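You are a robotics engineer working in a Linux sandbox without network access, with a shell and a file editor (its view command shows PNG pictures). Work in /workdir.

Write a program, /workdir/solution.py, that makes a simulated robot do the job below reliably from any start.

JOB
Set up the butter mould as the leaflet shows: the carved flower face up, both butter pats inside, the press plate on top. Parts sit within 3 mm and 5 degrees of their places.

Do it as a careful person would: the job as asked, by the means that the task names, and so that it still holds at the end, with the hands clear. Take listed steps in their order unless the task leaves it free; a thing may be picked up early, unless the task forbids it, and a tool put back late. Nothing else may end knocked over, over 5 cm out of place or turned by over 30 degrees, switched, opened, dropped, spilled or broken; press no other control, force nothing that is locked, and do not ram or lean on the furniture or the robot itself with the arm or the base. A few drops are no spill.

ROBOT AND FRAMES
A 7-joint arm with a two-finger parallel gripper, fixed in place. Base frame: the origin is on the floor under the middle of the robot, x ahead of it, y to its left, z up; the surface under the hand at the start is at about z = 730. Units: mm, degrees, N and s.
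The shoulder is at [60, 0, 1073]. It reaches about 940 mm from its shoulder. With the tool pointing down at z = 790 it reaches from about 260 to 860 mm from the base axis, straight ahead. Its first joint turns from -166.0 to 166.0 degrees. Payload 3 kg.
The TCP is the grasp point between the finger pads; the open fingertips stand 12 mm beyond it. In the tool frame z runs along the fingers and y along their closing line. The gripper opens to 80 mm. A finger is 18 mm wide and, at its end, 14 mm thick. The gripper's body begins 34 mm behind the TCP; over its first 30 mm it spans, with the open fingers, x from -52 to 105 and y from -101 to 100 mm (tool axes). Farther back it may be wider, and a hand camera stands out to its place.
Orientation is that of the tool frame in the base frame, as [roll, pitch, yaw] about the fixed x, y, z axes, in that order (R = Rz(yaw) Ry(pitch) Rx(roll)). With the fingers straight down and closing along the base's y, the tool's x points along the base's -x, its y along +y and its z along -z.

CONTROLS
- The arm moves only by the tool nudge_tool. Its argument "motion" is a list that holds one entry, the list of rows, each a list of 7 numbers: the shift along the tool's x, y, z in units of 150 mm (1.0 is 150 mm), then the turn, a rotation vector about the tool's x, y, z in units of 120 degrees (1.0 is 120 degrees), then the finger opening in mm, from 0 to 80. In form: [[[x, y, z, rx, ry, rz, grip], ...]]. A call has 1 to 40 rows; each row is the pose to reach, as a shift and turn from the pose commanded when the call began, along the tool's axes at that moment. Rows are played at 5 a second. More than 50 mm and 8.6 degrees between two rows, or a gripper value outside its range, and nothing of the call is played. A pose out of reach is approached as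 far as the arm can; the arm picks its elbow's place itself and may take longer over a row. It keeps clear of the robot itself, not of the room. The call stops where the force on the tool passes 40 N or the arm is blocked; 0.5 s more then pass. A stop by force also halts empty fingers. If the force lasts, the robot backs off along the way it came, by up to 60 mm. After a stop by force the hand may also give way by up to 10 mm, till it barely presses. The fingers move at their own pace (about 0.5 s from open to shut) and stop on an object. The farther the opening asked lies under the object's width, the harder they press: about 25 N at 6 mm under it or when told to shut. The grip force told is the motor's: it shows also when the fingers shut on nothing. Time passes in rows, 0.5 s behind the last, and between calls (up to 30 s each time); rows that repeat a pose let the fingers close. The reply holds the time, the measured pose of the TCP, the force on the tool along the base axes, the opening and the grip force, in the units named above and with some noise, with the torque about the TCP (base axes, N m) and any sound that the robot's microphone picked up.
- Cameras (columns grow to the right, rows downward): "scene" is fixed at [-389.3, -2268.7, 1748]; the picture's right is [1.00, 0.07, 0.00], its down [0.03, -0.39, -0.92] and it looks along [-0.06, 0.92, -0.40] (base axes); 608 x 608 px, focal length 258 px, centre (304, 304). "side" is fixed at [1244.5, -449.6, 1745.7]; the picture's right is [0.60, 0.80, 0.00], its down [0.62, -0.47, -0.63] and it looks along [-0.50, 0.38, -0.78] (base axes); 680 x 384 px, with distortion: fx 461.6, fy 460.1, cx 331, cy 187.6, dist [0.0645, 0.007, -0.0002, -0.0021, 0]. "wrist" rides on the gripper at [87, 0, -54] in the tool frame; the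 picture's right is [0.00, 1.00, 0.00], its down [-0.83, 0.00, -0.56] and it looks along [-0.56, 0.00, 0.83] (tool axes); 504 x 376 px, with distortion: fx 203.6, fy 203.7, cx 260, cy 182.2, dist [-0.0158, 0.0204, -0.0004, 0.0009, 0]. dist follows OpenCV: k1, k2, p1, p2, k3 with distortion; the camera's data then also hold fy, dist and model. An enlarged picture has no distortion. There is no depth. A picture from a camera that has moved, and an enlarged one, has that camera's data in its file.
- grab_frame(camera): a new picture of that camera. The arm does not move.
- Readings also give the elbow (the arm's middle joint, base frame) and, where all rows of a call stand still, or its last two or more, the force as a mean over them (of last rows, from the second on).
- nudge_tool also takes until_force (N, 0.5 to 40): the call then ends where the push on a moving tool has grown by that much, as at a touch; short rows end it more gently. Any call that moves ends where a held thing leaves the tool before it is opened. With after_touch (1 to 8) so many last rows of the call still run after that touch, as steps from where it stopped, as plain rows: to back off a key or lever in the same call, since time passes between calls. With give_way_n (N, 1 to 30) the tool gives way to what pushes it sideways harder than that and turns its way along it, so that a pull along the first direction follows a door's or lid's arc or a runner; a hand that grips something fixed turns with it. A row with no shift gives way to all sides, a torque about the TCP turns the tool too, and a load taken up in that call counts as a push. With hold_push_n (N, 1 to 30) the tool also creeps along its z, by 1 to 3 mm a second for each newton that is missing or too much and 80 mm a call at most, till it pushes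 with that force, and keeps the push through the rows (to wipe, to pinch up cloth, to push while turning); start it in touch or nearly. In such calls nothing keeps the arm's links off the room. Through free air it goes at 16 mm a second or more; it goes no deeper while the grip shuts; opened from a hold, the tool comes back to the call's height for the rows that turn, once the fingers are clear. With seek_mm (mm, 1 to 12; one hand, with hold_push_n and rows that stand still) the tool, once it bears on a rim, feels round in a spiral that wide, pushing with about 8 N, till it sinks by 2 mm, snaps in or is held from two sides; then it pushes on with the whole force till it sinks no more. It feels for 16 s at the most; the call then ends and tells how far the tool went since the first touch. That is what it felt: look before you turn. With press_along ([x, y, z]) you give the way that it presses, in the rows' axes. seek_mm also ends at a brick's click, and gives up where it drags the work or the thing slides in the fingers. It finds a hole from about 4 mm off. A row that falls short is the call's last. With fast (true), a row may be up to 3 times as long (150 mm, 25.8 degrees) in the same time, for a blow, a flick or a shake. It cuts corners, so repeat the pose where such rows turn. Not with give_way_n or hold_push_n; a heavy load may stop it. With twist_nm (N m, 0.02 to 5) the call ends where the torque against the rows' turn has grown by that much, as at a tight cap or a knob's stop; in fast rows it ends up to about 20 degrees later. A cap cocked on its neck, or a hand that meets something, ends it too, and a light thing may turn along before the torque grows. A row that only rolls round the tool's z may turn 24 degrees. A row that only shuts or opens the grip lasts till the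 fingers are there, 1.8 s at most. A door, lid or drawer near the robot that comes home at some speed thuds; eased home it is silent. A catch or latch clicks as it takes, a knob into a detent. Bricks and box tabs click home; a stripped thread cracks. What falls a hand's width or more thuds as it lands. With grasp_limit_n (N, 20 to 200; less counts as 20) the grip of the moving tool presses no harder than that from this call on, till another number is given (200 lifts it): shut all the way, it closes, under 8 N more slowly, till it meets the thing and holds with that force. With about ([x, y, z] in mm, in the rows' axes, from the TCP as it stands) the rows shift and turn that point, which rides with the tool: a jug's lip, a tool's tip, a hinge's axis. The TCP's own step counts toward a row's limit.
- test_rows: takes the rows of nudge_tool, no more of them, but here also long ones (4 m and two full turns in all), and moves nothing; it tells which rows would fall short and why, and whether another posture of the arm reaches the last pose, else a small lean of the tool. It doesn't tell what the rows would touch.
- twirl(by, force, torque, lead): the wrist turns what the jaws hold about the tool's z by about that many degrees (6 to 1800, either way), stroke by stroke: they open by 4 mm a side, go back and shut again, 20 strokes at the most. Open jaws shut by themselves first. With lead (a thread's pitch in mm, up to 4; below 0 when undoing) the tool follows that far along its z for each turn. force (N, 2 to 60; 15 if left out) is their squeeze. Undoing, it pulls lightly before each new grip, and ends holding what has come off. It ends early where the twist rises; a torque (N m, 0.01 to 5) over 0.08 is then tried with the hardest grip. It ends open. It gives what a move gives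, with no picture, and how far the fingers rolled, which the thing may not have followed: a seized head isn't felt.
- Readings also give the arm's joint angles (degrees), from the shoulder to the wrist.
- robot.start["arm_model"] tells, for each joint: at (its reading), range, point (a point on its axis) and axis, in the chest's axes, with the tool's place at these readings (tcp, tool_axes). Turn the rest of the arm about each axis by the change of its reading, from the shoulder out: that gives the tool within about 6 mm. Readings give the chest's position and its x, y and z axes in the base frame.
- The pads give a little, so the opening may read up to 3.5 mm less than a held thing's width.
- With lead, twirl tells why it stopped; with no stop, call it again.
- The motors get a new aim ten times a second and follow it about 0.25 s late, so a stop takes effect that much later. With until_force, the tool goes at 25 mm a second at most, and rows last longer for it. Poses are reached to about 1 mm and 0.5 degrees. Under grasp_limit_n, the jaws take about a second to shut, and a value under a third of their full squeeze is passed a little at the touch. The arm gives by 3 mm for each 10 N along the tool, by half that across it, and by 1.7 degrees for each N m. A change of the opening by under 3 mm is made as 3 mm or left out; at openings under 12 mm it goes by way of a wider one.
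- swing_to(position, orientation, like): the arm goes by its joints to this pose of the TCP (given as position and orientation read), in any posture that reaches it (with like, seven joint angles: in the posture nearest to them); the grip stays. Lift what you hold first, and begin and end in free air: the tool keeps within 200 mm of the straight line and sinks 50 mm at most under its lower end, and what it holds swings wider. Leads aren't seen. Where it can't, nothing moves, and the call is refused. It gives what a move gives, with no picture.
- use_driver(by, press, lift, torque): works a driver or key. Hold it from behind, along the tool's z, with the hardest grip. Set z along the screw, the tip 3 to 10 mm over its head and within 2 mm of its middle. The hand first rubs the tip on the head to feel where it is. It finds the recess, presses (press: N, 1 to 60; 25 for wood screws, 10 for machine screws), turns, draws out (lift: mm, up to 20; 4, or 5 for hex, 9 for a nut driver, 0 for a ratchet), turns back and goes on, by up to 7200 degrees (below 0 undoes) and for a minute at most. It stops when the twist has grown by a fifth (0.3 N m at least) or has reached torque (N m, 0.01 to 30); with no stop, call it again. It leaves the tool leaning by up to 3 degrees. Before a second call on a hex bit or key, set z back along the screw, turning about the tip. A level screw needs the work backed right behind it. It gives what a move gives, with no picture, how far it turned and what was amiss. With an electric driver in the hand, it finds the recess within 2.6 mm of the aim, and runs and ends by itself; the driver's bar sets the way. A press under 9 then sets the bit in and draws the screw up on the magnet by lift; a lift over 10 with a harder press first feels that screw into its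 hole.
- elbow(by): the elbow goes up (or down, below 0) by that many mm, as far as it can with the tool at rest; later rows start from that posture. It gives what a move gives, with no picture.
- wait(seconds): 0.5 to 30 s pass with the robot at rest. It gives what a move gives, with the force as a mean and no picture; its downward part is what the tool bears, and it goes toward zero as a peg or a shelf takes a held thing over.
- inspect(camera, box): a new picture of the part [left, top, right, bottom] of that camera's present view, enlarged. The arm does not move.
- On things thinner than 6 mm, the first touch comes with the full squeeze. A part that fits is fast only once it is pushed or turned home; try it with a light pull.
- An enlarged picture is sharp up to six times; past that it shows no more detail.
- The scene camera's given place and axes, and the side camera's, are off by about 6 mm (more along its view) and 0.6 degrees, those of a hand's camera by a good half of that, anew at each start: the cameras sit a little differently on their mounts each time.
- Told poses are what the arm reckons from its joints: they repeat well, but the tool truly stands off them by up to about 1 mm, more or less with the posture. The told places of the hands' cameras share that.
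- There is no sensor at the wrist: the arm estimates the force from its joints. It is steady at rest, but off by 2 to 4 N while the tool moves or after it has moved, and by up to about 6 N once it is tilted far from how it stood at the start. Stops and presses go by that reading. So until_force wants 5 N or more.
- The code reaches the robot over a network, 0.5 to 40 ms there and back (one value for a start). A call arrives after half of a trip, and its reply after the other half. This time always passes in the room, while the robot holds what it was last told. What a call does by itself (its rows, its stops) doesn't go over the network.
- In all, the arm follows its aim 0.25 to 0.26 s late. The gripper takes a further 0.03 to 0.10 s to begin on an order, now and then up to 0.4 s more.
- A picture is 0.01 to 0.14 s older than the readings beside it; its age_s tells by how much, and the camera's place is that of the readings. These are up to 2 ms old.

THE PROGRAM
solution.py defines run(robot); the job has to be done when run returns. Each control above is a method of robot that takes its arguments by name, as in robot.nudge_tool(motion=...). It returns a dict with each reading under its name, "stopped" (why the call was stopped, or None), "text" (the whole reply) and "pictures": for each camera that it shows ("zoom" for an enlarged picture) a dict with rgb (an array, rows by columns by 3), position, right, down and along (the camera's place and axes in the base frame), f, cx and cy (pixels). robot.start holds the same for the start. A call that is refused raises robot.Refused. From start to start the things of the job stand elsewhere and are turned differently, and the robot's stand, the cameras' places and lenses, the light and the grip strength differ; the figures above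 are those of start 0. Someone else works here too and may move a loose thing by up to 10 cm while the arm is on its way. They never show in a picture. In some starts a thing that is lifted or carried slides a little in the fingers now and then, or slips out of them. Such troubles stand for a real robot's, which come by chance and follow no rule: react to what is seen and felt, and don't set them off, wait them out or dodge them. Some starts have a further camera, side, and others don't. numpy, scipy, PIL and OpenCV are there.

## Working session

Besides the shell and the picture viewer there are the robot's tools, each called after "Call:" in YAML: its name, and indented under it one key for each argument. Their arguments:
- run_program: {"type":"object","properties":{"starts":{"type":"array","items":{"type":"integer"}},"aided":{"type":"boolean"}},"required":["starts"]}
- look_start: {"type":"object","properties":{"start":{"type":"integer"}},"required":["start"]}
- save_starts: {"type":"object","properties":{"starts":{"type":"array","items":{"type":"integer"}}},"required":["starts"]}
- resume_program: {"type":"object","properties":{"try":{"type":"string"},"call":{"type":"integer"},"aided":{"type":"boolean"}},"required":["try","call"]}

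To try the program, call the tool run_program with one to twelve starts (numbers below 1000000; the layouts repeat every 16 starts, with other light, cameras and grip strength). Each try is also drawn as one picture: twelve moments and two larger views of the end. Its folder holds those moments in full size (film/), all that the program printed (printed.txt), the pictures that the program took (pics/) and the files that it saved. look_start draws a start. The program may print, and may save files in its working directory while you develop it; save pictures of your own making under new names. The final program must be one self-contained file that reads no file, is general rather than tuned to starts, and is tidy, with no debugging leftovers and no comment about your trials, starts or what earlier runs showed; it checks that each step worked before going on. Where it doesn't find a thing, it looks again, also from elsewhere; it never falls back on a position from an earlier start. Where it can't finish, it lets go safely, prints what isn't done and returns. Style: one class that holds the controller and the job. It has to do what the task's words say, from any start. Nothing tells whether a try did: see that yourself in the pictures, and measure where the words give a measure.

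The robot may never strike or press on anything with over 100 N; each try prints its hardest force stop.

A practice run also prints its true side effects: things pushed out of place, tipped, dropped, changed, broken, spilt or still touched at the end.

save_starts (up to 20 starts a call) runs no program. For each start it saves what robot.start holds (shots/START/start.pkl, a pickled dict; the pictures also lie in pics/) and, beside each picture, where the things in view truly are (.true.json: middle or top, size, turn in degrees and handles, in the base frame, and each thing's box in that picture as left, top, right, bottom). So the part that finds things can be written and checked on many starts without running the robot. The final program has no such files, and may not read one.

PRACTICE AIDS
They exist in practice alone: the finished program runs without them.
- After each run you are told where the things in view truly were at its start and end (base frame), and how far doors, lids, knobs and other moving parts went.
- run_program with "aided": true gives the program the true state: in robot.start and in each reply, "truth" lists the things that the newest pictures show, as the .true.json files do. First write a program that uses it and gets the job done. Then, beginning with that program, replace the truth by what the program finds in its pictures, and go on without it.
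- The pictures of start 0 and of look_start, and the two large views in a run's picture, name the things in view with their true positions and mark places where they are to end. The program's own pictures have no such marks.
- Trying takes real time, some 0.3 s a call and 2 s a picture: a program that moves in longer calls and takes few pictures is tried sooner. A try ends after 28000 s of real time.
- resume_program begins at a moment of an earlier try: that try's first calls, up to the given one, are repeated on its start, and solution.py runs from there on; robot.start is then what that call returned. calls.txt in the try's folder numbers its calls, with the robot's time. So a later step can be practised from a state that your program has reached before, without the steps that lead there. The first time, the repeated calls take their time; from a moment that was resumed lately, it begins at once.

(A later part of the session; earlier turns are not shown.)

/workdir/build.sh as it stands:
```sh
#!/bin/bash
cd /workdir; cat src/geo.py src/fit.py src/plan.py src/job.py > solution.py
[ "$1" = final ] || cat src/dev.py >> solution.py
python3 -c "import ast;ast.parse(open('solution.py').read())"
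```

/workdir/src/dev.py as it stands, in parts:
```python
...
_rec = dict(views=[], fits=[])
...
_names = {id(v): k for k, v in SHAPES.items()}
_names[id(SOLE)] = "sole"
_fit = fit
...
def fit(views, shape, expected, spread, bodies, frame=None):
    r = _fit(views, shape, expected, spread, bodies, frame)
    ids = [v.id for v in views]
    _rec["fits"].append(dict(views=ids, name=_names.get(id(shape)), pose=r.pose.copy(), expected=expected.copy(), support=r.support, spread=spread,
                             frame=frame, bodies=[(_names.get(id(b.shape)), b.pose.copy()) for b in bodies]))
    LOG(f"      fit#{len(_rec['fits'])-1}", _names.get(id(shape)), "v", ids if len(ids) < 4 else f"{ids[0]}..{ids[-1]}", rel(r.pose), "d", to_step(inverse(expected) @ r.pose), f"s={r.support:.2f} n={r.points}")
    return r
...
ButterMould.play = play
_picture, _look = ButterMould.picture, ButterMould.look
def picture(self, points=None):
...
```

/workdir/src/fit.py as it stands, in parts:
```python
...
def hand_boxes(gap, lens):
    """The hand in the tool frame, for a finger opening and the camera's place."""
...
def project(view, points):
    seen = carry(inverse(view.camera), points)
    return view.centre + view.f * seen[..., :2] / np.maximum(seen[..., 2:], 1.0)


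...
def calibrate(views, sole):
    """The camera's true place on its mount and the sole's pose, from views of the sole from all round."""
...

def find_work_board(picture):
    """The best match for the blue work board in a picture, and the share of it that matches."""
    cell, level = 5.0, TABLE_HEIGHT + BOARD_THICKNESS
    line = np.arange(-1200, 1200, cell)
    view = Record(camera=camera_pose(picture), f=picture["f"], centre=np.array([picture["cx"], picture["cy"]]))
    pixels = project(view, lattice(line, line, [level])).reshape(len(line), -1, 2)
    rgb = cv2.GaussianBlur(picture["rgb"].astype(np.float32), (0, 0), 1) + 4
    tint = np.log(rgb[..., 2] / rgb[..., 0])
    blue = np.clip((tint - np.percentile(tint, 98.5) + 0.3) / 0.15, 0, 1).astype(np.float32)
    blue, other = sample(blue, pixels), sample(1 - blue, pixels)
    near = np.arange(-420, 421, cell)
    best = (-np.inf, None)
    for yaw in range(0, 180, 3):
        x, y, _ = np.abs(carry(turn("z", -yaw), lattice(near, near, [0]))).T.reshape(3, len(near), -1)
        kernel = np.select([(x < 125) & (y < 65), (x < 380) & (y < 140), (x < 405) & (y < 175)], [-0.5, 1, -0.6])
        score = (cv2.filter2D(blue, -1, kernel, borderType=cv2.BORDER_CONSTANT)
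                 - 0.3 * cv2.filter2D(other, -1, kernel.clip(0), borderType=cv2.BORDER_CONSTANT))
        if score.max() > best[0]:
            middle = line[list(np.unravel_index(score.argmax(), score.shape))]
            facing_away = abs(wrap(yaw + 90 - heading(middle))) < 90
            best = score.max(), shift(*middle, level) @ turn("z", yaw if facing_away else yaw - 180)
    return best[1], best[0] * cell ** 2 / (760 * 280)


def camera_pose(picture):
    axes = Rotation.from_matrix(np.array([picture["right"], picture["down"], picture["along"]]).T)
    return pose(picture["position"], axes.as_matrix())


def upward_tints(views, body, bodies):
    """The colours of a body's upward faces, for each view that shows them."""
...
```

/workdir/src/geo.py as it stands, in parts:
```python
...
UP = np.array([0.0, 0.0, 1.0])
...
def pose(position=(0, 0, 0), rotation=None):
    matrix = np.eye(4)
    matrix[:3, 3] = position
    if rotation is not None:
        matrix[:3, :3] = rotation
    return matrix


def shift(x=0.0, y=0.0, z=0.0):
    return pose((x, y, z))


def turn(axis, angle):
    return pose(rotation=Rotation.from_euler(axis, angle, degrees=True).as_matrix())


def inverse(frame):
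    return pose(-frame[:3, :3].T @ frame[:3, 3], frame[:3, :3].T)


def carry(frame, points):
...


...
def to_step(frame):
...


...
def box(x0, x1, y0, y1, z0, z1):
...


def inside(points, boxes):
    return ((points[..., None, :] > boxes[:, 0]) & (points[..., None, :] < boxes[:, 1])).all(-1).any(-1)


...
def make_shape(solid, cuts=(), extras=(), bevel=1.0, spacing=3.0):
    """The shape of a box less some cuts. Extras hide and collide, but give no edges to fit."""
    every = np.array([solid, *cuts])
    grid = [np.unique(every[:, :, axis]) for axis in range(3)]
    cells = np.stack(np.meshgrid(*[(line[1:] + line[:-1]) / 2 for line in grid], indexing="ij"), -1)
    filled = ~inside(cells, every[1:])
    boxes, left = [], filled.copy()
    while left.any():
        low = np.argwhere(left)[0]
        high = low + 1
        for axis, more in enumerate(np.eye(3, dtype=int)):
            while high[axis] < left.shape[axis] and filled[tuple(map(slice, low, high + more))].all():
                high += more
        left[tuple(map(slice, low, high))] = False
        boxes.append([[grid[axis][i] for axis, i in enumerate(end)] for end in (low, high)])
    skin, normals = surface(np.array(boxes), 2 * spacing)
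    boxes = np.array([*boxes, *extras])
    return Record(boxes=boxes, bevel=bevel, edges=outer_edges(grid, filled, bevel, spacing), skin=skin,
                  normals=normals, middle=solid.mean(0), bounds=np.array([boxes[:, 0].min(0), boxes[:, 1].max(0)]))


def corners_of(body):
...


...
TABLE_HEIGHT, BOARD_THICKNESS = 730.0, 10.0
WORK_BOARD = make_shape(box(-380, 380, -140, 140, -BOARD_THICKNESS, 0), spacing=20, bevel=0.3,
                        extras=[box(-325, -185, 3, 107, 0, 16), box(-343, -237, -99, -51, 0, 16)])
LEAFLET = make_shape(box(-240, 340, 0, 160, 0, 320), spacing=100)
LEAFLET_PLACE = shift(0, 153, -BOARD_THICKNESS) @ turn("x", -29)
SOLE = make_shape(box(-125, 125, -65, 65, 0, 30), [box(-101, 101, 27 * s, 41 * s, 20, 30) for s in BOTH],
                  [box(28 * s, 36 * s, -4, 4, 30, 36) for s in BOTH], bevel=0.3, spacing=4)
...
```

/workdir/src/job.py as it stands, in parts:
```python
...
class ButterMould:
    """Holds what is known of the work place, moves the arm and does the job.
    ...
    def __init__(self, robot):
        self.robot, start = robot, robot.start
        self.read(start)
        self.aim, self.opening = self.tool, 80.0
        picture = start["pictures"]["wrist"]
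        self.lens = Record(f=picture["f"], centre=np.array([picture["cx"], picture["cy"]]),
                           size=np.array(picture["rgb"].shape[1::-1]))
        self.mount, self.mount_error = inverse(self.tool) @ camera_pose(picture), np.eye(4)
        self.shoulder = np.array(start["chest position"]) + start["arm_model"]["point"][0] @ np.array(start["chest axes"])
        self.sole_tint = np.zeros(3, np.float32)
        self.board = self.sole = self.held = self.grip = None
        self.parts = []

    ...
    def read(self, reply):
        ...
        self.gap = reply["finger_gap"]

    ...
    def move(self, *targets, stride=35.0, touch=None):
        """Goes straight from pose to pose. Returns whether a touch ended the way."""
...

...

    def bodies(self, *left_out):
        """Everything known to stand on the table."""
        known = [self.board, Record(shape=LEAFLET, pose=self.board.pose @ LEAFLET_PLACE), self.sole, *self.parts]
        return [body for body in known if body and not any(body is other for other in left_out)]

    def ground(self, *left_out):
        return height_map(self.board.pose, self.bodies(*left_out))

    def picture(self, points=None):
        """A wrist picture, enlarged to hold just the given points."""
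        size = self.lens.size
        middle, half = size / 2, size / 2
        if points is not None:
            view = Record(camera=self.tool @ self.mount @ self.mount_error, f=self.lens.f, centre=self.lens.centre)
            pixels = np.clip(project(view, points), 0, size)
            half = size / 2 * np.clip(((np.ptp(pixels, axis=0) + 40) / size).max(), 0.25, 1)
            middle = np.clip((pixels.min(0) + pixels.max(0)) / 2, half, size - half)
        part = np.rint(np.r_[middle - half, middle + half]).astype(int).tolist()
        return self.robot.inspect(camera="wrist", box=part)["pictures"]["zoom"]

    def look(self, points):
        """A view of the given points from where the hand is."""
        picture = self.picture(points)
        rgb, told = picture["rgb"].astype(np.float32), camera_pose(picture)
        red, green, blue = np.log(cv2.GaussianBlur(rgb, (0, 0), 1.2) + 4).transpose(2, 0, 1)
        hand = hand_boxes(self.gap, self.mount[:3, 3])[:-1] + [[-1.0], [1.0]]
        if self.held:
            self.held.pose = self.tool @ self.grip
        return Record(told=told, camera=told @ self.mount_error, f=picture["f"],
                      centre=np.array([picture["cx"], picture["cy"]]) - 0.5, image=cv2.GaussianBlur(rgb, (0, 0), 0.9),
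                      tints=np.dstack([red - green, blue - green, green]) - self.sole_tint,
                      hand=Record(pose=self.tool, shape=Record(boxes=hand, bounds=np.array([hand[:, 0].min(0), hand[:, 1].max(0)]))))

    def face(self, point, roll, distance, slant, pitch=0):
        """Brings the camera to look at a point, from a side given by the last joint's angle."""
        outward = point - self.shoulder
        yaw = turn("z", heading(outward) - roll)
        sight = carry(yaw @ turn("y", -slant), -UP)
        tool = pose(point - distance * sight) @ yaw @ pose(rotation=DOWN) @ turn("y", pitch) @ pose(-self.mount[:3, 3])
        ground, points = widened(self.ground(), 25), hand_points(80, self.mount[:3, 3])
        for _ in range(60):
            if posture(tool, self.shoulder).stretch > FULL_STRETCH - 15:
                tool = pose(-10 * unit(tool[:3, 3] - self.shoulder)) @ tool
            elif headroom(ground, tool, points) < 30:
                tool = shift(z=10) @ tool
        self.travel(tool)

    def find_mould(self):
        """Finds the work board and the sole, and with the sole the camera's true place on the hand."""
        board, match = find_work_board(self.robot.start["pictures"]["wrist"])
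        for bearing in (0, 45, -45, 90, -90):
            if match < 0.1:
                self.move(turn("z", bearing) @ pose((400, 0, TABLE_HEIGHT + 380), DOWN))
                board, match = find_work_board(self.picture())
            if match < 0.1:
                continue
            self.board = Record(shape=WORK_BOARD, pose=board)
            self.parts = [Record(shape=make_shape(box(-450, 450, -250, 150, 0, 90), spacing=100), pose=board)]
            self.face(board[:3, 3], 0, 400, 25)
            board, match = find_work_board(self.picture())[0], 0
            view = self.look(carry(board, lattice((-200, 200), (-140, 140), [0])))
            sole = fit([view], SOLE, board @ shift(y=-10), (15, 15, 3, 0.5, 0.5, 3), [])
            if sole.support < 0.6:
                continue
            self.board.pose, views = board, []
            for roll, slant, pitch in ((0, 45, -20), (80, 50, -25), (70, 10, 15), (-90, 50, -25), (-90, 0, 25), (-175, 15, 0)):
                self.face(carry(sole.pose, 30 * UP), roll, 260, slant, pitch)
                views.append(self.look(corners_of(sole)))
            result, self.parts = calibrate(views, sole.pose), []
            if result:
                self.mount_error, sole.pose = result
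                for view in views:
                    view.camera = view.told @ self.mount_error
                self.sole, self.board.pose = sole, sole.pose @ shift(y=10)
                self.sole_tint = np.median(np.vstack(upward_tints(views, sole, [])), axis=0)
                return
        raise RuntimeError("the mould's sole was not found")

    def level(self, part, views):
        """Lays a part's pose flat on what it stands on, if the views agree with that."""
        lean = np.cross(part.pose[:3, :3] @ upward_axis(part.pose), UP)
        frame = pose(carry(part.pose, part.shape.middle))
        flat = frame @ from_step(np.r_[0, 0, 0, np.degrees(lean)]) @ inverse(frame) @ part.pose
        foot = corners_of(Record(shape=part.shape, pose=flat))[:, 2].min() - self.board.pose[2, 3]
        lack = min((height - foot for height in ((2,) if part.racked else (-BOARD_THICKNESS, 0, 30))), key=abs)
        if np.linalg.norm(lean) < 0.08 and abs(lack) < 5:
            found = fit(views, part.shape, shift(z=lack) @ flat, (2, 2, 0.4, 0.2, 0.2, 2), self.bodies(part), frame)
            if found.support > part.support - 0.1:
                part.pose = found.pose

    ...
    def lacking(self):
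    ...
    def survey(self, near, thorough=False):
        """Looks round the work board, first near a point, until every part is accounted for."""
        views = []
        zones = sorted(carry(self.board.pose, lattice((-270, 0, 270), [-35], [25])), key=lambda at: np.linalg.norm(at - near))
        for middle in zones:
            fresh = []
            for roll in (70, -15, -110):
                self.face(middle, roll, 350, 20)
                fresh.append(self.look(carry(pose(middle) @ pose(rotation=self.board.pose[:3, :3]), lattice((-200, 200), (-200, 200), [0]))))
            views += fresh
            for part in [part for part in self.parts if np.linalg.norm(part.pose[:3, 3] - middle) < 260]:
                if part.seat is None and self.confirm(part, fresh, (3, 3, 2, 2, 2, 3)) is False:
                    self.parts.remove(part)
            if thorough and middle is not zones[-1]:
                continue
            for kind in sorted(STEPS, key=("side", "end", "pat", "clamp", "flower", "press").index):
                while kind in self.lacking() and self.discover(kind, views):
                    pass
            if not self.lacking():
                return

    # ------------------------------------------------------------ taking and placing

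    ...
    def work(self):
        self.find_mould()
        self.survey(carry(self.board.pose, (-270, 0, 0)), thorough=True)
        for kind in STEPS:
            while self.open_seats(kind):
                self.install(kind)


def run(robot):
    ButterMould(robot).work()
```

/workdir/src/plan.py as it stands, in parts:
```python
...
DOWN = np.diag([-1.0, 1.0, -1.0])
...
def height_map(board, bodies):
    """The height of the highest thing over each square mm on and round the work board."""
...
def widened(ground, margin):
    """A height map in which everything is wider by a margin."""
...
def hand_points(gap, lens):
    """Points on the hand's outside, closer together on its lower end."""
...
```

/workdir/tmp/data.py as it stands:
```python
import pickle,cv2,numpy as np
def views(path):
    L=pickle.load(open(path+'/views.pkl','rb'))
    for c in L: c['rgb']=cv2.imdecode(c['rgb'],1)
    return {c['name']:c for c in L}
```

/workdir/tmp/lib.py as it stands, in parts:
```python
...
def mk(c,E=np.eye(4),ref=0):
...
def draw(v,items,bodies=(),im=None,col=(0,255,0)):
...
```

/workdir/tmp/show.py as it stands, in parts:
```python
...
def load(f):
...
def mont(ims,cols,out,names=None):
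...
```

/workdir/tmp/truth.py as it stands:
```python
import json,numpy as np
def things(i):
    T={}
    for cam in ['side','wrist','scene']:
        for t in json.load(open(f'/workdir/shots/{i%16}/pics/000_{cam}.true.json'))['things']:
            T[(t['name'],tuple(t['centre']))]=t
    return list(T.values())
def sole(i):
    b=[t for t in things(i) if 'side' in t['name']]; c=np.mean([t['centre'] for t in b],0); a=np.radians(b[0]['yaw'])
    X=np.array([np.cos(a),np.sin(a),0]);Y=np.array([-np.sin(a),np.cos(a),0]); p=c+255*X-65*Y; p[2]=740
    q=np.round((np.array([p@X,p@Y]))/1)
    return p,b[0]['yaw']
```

View /workdir/tmp/a.png

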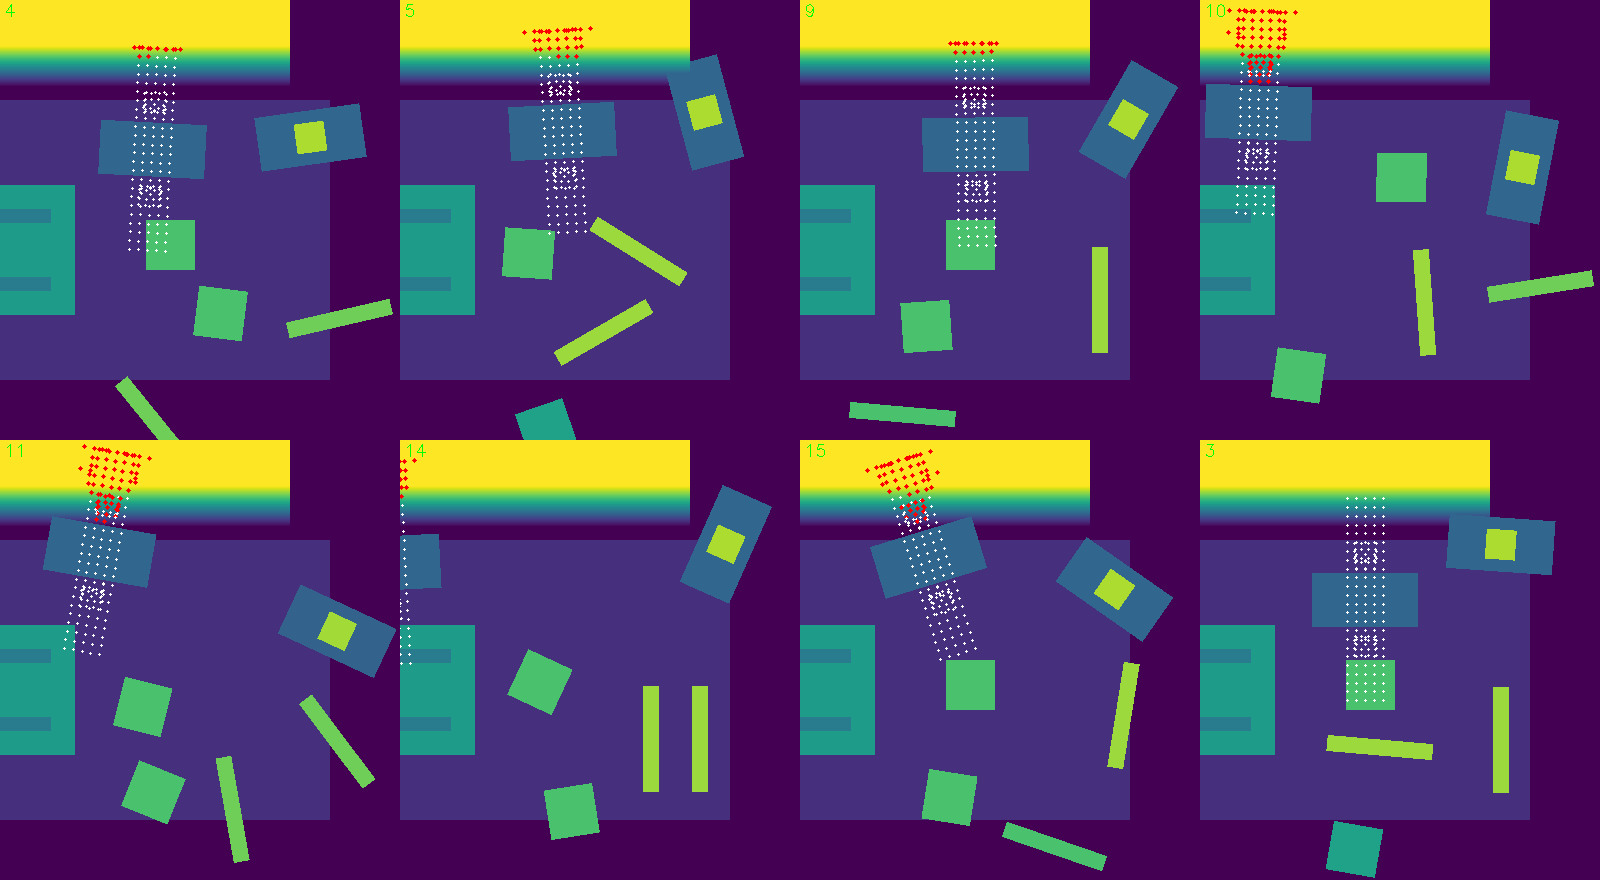

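```bash
cd /workdir && cat > tmp/t11.py <<'E'
from lib import *
ims=[]
for s in (2,3,6,10,13,0):
    V=loadviews(f'runs/008_start{s}'); E,S=pickle.load(open(f'tmp/cal{s}.pkl','rb'))
    B=S@shift(y=10)
    vs=[mk(V[k],E) for k in ('over','loose0','loose1','loose2','rack1','cal1')]
    for W in (400,410,420,430,440):
        sh=make_shape(box(-W/2,W/2,0,3,0,305),bevel=0,spacing=6)
        fs=[fit(vs,sh,B@shift(x,170,-10)@turn('x',-30),(15,8,.5,.3,.3,2),[Record(shape=WORK_BOARD,pose=B)],B@shift(x,170,-10)) for x in (0,40,80)]
        f=max(fs,key=lambda f:f.support); print(s,W,to_step(inverse(B)@f.pose),round(f.support,2),f.points)
        if W==420: g=f
    ims+= [draw(vs[i],[g])[::-1,::-1] for i in (0,1)] if s in(2,3,10) else []
mont(ims,3,'tmp/a.png')
E
python3 tmp/t11.py
```

```text
2 400 [ 23.71 177.98 -10.13 -29.91   0.92  -1.89] 0.85 317
2 410 [ 30.08 176.95  -9.3  -29.36   0.32  -2.85] 0.88 321
2 420 [ 25.15 177.87  -9.81 -29.46   0.13  -3.29] 0.9 313
2 430 [ 20.23 177.95  -9.71 -29.61   0.23  -3.16] 0.83 310
2 440 [ 15.27 178.68 -10.1  -29.7    0.13  -3.42] 0.83 311
3 400 [  8.02 161.27  -8.54 -29.69  -0.58   0.07] 0.78 317
3 410 [  2.46 160.64  -7.99 -29.55  -0.24   0.55] 0.84 319
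3 420 [ -2.36 161.14  -8.61 -29.64  -0.75  -0.11] 0.85 317
3 430 [ -7.   161.18  -8.68 -29.68  -0.67  -0.02] 0.79 314
3 440 [-11.99 161.35  -8.98 -29.68  -0.78  -0.14] 0.77 311
6 400 [ 90.89 180.71 -10.9  -30.06   0.5   -1.98] 0.82 351
6 410 [ 85.4  180.64 -10.62 -29.97   0.54  -1.88] 0.85 348
6 420 [ 93.24 179.44  -9.24 -29.48  -0.07  -2.59] 0.87 353
6 430 [ 88.38 179.53  -9.16 -29.64  -0.02  -2.53] 0.77 359
6 440 [ 74.06 180.97 -10.63 -29.99   0.5   -1.84] 0.76 355
10 400 [ -0.25 179.5   -8.93 -29.86   0.2    0.27] 0.82 288
10 410 [  4.98 179.93 -10.11 -29.8   -0.43  -0.31] 0.81 290
10 420 [ -0.34 179.93 -10.03 -29.81  -0.53  -0.49] 0.85 288
10 430 [ -5.58 179.55  -8.93 -29.74  -0.26  -0.33] 0.76 288
10 440 [-10.54 179.75  -9.12 -29.77  -0.31  -0.43] 0.75 287
13 400 [ 14.61 182.71  -9.43 -29.85   0.42   0.95] 0.82 289
13 410 [ 20.38 182.12  -8.54 -29.6   -0.63  -0.35] 0.87 290
13 420 [ 14.46 181.29  -7.63 -29.47   0.11   0.63] 0.93 288
13 430 [ 10.45 182.4   -8.97 -29.64  -0.86  -0.63] 0.82 290
13 440 [  5.57 183.02  -9.63 -29.78  -1.01  -0.92] 0.82 291
0 400 [ 20.19 182.01 -10.33 -29.79   0.19   0.04] 0.83 316
0 410 [ 25.27 181.3   -9.34 -29.39  -0.44  -0.83] 0.86 313
0 420 [ 20.2  181.73  -9.62 -29.53  -0.57  -1.11] 0.86 305
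0 430 [ 15.67 181.96  -9.9  -29.82  -0.43  -0.95] 0.79 304
0 440 [ 10.56 182.13  -9.95 -29.76  -0.54  -1.1 ] 0.79 302
```

View /workdir/tmp/a.png

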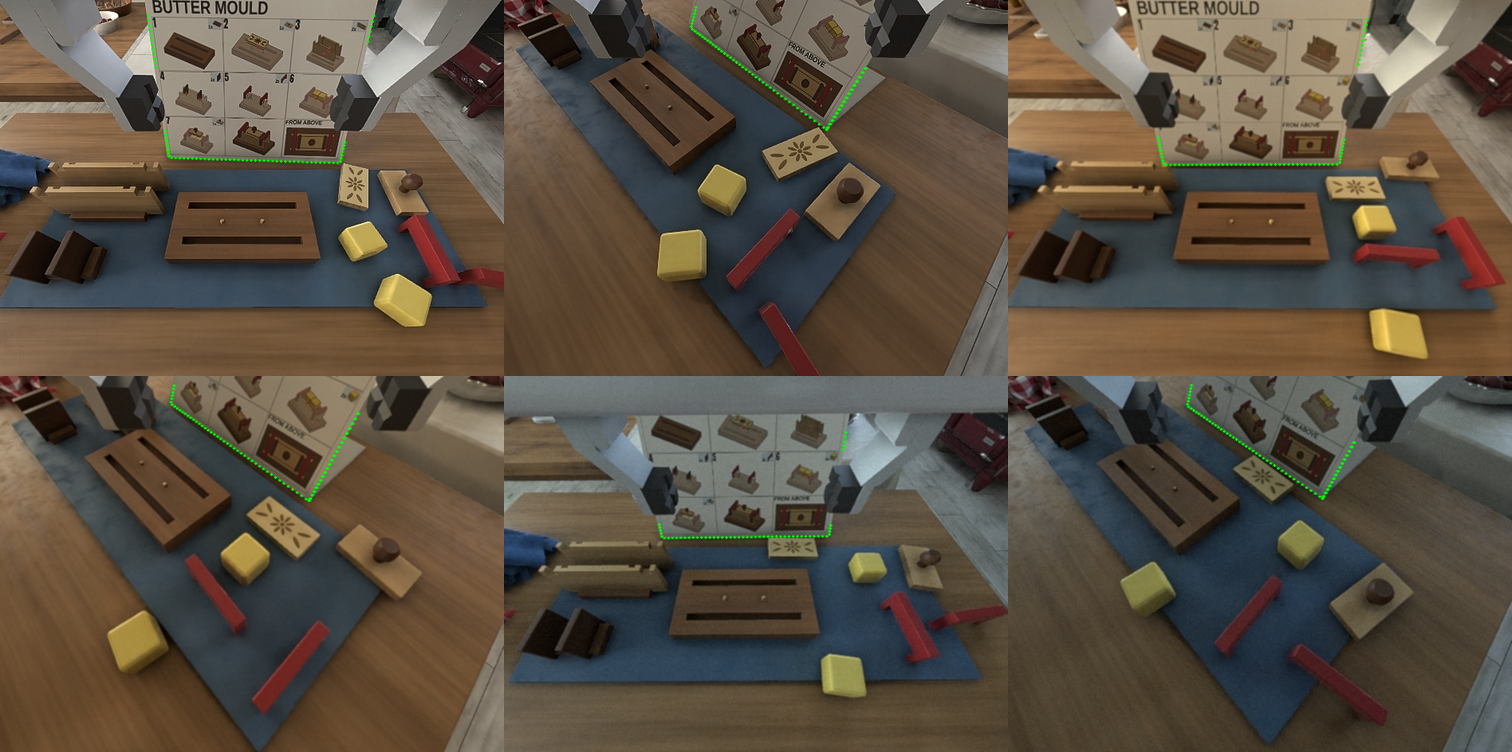

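```bash
cd /workdir && python3 - <<'E'
s=open('src/geo.py').read()
s=s.replace('''LEAFLET = make_shape(box(-240, 340, 0, 160, 0, 320), spacing=100)
LEAFLET_PLACE = shift(0, 153, -BOARD_THICKNESS) @ turn("x", -29)
''','''LEAFLET = make_shape(box(-210, 210, 0, 3, 0, 305), extras=[box(-210, 210, 3, 150, 0, 305)], bevel=0, spacing=6)
LEAFLET_ZONE = make_shape(box(-350, 350, -18, 160, 0, 320), spacing=100)
LEAFLET_PLACE = shift(0, 170, -BOARD_THICKNESS) @ turn("x", -30)
''')
open('src/geo.py','w').write(s)

s=open('src/fit.py').read()
s=s.replace('''def find_work_board(picture):
    """The best match for the blue work board in a picture, and the share of it that matches."""''','''def find_work_board(view):
    """The best match for the blue work board in a view, and the share of it that matches."""''')
s=s.replace('''    view = Record(camera=camera_pose(picture), f=picture["f"], centre=np.array([picture["cx"], picture["cy"]]))
''','')
s=s.replace('''    rgb = cv2.GaussianBlur(picture["rgb"].astype(np.float32), (0, 0), 1) + 4
    tint = np.log(rgb[..., 2] / rgb[..., 0])
''','''    tint = view.tints[..., 1] - view.tints[..., 0]
''')
open('src/fit.py','w').write(s)

s=open('src/job.py').read()
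a=s.index('    def bodies(self'); b=s.index('    def face(self')
s=s[:a]+'''    def bodies(self, *left_out):
        """Everything known to stand on the table."""
        known = [self.board, self.leaflet, self.sole, *self.parts]
        return [body for body in known if body and not any(body is other for other in left_out)]

    def ground(self, *left_out):
        return height_map(self.board.pose, self.bodies(*left_out))

    def view_of(self, picture):
        """A wrist picture made ready for fitting."""
        rgb, told = picture["rgb"].astype(np.float32), camera_pose(picture)
        red, green, blue = np.log(cv2.GaussianBlur(rgb, (0, 0), 1.2) + 4).transpose(2, 0, 1)
        hand = hand_boxes(self.gap, self.mount[:3, 3])[:-1] + [[-1.0], [1.0]]
        return Record(told=told, camera=told @ self.mount_error, f=picture["f"],
                      centre=np.array([picture["cx"], picture["cy"]]) - 0.5, image=cv2.GaussianBlur(rgb, (0, 0), 0.9),
                      tints=np.dstack([red - green, blue - green, green]) - self.sole_tint,
                      hand=Record(pose=self.tool, shape=Record(boxes=hand, bounds=bounds_of(hand))))

    def look(self, points=None):
        """A view from where the hand is, enlarged to hold just the given points."""
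        size = self.lens.size
        middle, half = size / 2, size / 2
        if points is not None:
            self.lens.camera = self.tool @ self.mount @ self.mount_error
            pixels = np.clip(project(self.lens, points), 0, size)
            half = size / 2 * np.clip(((np.ptp(pixels, axis=0) + 40) / size).max(), 0.25, 1)
            middle = np.clip((pixels.min(0) + pixels.max(0)) / 2, half, size - half)
        part = np.rint(np.r_[middle - half, middle + half]).astype(int).tolist()
        return self.view_of(self.robot.inspect(camera="wrist", box=part)["pictures"]["zoom"])

'''+s[b:]
a=s.index('    def find_mould(self'); b=s.index('    def level(self')
s=s[:a]+'''    def find_mould(self):
        """Finds the work board and the sole, and with the sole the camera's true place on the hand."""
        for bearing in (None, 0, 45, -45, 90, -90):
            if bearing is not None:
                self.move(turn("z", bearing) @ pose((400, 0, TABLE_HEIGHT + 380), DOWN))
            board, match = find_work_board(self.view_of(self.robot.start["pictures"]["wrist"]) if bearing is None else self.look())
            if match < 0.1:
                continue
            self.board, self.leaflet = Record(shape=WORK_BOARD, pose=board), Record(shape=LEAFLET_ZONE, pose=board @ LEAFLET_PLACE)
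            self.face(board[:3, 3], 0, 400, 25)
            views = [self.look()]
            self.board.pose = find_work_board(views[0])[0]
            sole = fit(views, SOLE, self.board.pose @ shift(y=-10), (15, 15, 3, 0.5, 0.5, 3), [])
            if sole.support < 0.6:
                continue
            for roll, slant, pitch in ((0, 45, -20), (80, 50, -25), (70, 10, 15), (-90, 50, -25), (-90, 0, 25), (-175, 15, 0)):
                self.face(carry(sole.pose, 30 * UP), roll, 260, slant, pitch)
                views.append(self.look(corners_of(sole)))
            result = calibrate(views[1:], sole.pose)
            if result:
                self.mount_error, sole.pose = result
                for view in views:
                    view.camera = view.told @ self.mount_error
                self.sole, self.board.pose = sole, sole.pose @ shift(y=10)
                self.sole_tint = np.median(np.vstack(upward_tints(views, sole, [])), axis=0)
                return views
        raise RuntimeError("the mould's sole was not found")

    def find_leaflet(self, views):
        """Narrows the room kept for the leaflet to where it stands, if the views show that."""
        guesses = [self.board.pose @ shift(x) for x in range(-80, 121, 40)]
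        fits = [fit(views, LEAFLET, guess @ LEAFLET_PLACE, (15, 8, 0.5, 0.3, 0.3, 2), self.bodies(self.leaflet),
                    guess @ pose(LEAFLET_PLACE[:3, 3])) for guess in guesses]
        found = max(fits, key=lambda found: found.support)
        if found.support > 0.75 and found.points > 100:
            self.leaflet = found

'''+s[b:]
s=s.replace("self.board = self.sole = self.held","self.board = self.leaflet = self.sole = self.held")
s=s.replace('''        ground, points = widened(self.ground(), 25), hand_points(80, self.mount[:3, 3])
''','''        ground, points = widened(self.ground(), 25), hand_points(80, self.mount[:3, 3])
        np.maximum(ground.heights, 80, out=ground.heights)
''')
s=s.replace('''            if not self.lacking():
                return
''','''            if not self.lacking():
                break
        return views
''')
s=s.replace('''        self.find_mould()
        self.survey(carry(self.board.pose, (-270, 0, 0)), thorough=True)
''','''        views = self.find_mould()
        self.find_leaflet(views + self.survey(carry(self.board.pose, (-270, 0, 0)), thorough=True))
''')
open('src/job.py','w').write(s)

s=open('src/geo.py').read()
s=s.replace('bounds=np.array([boxes[:, 0].min(0), boxes[:, 1].max(0)]))','bounds=bounds_of(boxes))')
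s=s.replace('''def inside(points, boxes):''','''def bounds_of(boxes):
    return np.array([boxes[:, 0].min(0), boxes[:, 1].max(0)])


def inside(points, boxes):''')
open('src/geo.py','w').write(s)

s=open('src/dev.py').read()
a=s.index('_picture, _look'); b=s.index('def run(robot)')
s=s[:a]+'''_view_of = ButterMould.view_of
def view_of(self, picture):
    v = _view_of(self, picture); v.id = len(_rec["views"])
    d = dict(picture); d["rgb"] = cv2.imencode(".png", d["rgb"])[1]
    _rec["views"].append(dict(d, tool=self.tool, gap=self.gap))
    return v
ButterMould.view_of = view_of
'''+s[b:]
s=s.replace('_names[id(SOLE)] = "sole"','_names.update({id(SOLE): "sole", id(LEAFLET): "leaflet", id(LEAFLET_ZONE): "zone", id(WORK_BOARD): "board"})')
open('src/dev.py','w').write(s)
E
./build.sh
```

```text
(no output)
```

Call:
run_program:
  starts: [6,7]

```text
start 6: the program ran to its end; ended at 36 s after 16 calls; force stops 0; side effects: none; picture: runs/009_start6/film.png
truly, at the start (base frame, mm): carved flower plate middle [728.0, -14.0, 747.0], turned 89.0 degrees; grooved side board middle [687.0, 445.0, 780.0], turned -90.0 degrees; dark end board middle [585.0, 508.0, 775.0], turned -90.0 degrees; red clamp middle [535.0, -107.0, 761.0], turned 117.0 degrees; butter pat middle [568.0, -20.0, 761.0], turned 11.0 degrees; grooved side board middle [743.0, 445.0, 780.0], turned -90.0 degrees; dark end board middle [585.0, 452.0, 775.0], turned -90.0 degrees; red clamp middle [620.0, -142.0, 766.0], turned -2.0 degrees; butter pat middle [655.0, -30.0, 761.0], turned -90.0 degrees; knobbed press plate middle [713.0, -195.0, 767.0], turned 61.0 degrees
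truly, at the end (base frame, mm): carved flower plate middle [728.0, -14.0, 747.0], turned 89.0 degrees; grooved side board middle [687.0, 445.0, 780.0], turned -90.0 degrees; dark end board middle [585.0, 508.0, 775.0], turned -90.0 degrees; red clamp middle [535.0, -107.0, 761.0], turned 117.0 degrees; butter pat middle [568.0, -20.0, 761.0], turned 11.0 degrees; grooved side board middle [743.0, 445.0, 780.0], turned -90.0 degrees; dark end board middle [585.0, 452.0, 775.0], turned -90.0 degrees; red clamp middle [620.0, -142.0, 766.0], turned -2.0 degrees; butter pat middle [655.0, -30.0, 761.0], turned -90.0 degrees; knobbed press plate middle [713.0, -195.0, 767.0], turned 61.0 degrees
FAILED RuntimeError('the arm fell short of a pose')
seated 0 views 8 time 36 cpu 9

start 7: the program ran to its end; ended at 215 s after 130 calls; force stops 0; side effects: wj end0 is still touched; picture: runs/009_start7/film.png
truly, at the start (base frame, mm): carved flower plate middle [755.0, -39.0, 747.0], turned -180.0 degrees; grooved side board middle [687.0, 395.0, 780.0], turned -90.0 degrees; dark end board middle [585.0, 458.0, 775.0], turned -90.0 degrees; red clamp middle [510.0, -123.0, 761.0], turned -120.0 degrees; butter pat middle [483.0, -38.0, 751.0], turned -139.0 degrees; grooved side board middle [743.0, 395.0, 780.0], turned -90.0 degrees; dark end board middle [585.0, 402.0, 775.0], turned -90.0 degrees; red clamp middle [578.0, -244.0, 761.0], turned -139.0 degrees; butter pat middle [615.0, -158.0, 761.0], turned -84.0 degrees; knobbed press plate middle [736.0, -222.0, 767.0], turned 171.0 degrees; butter mould sole middle [650.0, 140.0, 758.0], turned -90.0 degrees; blue work board middle [660.0, 140.0, 743.0], turned -90.0 degrees
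truly, at the end (base frame, mm): carved flower plate middle [650.0, 140.0, 777.0], turned -90.0 degrees; grooved side board middle [684.0, 140.0, 798.0], turned 90.0 degrees; dark end board middle [649.0, 80.0, 879.0], turned -88.0 degrees; red clamp middle [510.0, -123.0, 761.0], turned -120.0 degrees; butter pat middle [483.0, -38.0, 751.0], turned -139.0 degrees; grooved side board middle [616.0, 139.0, 798.0], turned -90.0 degrees; dark end board middle [585.0, 402.0, 775.0], turned -90.0 degrees; red clamp middle [578.0, -244.0, 761.0], turned -139.0 degrees; butter pat middle [615.0, -158.0, 761.0], turned -84.0 degrees; knobbed press plate middle [736.0, -222.0, 767.0], turned 171.0 degrees; butter mould sole middle [650.0, 140.0, 758.0], turned -90.0 degrees; blue work board middle [660.0, 140.0, 743.0], turned -90.0 degrees; butter mould leaflet middle [937.0, 135.0, 863.0], turned -90.0 degrees; folded t-shirt middle [795.0, 17.0, 580.0], turned -91.0 degrees; breakfast tray middle [485.0, -150.0, 580.0], turned -90.0 degrees
FAILED RuntimeError('the sole is no longer where it was')
seated 3 views 38 time 215 cpu 31
```

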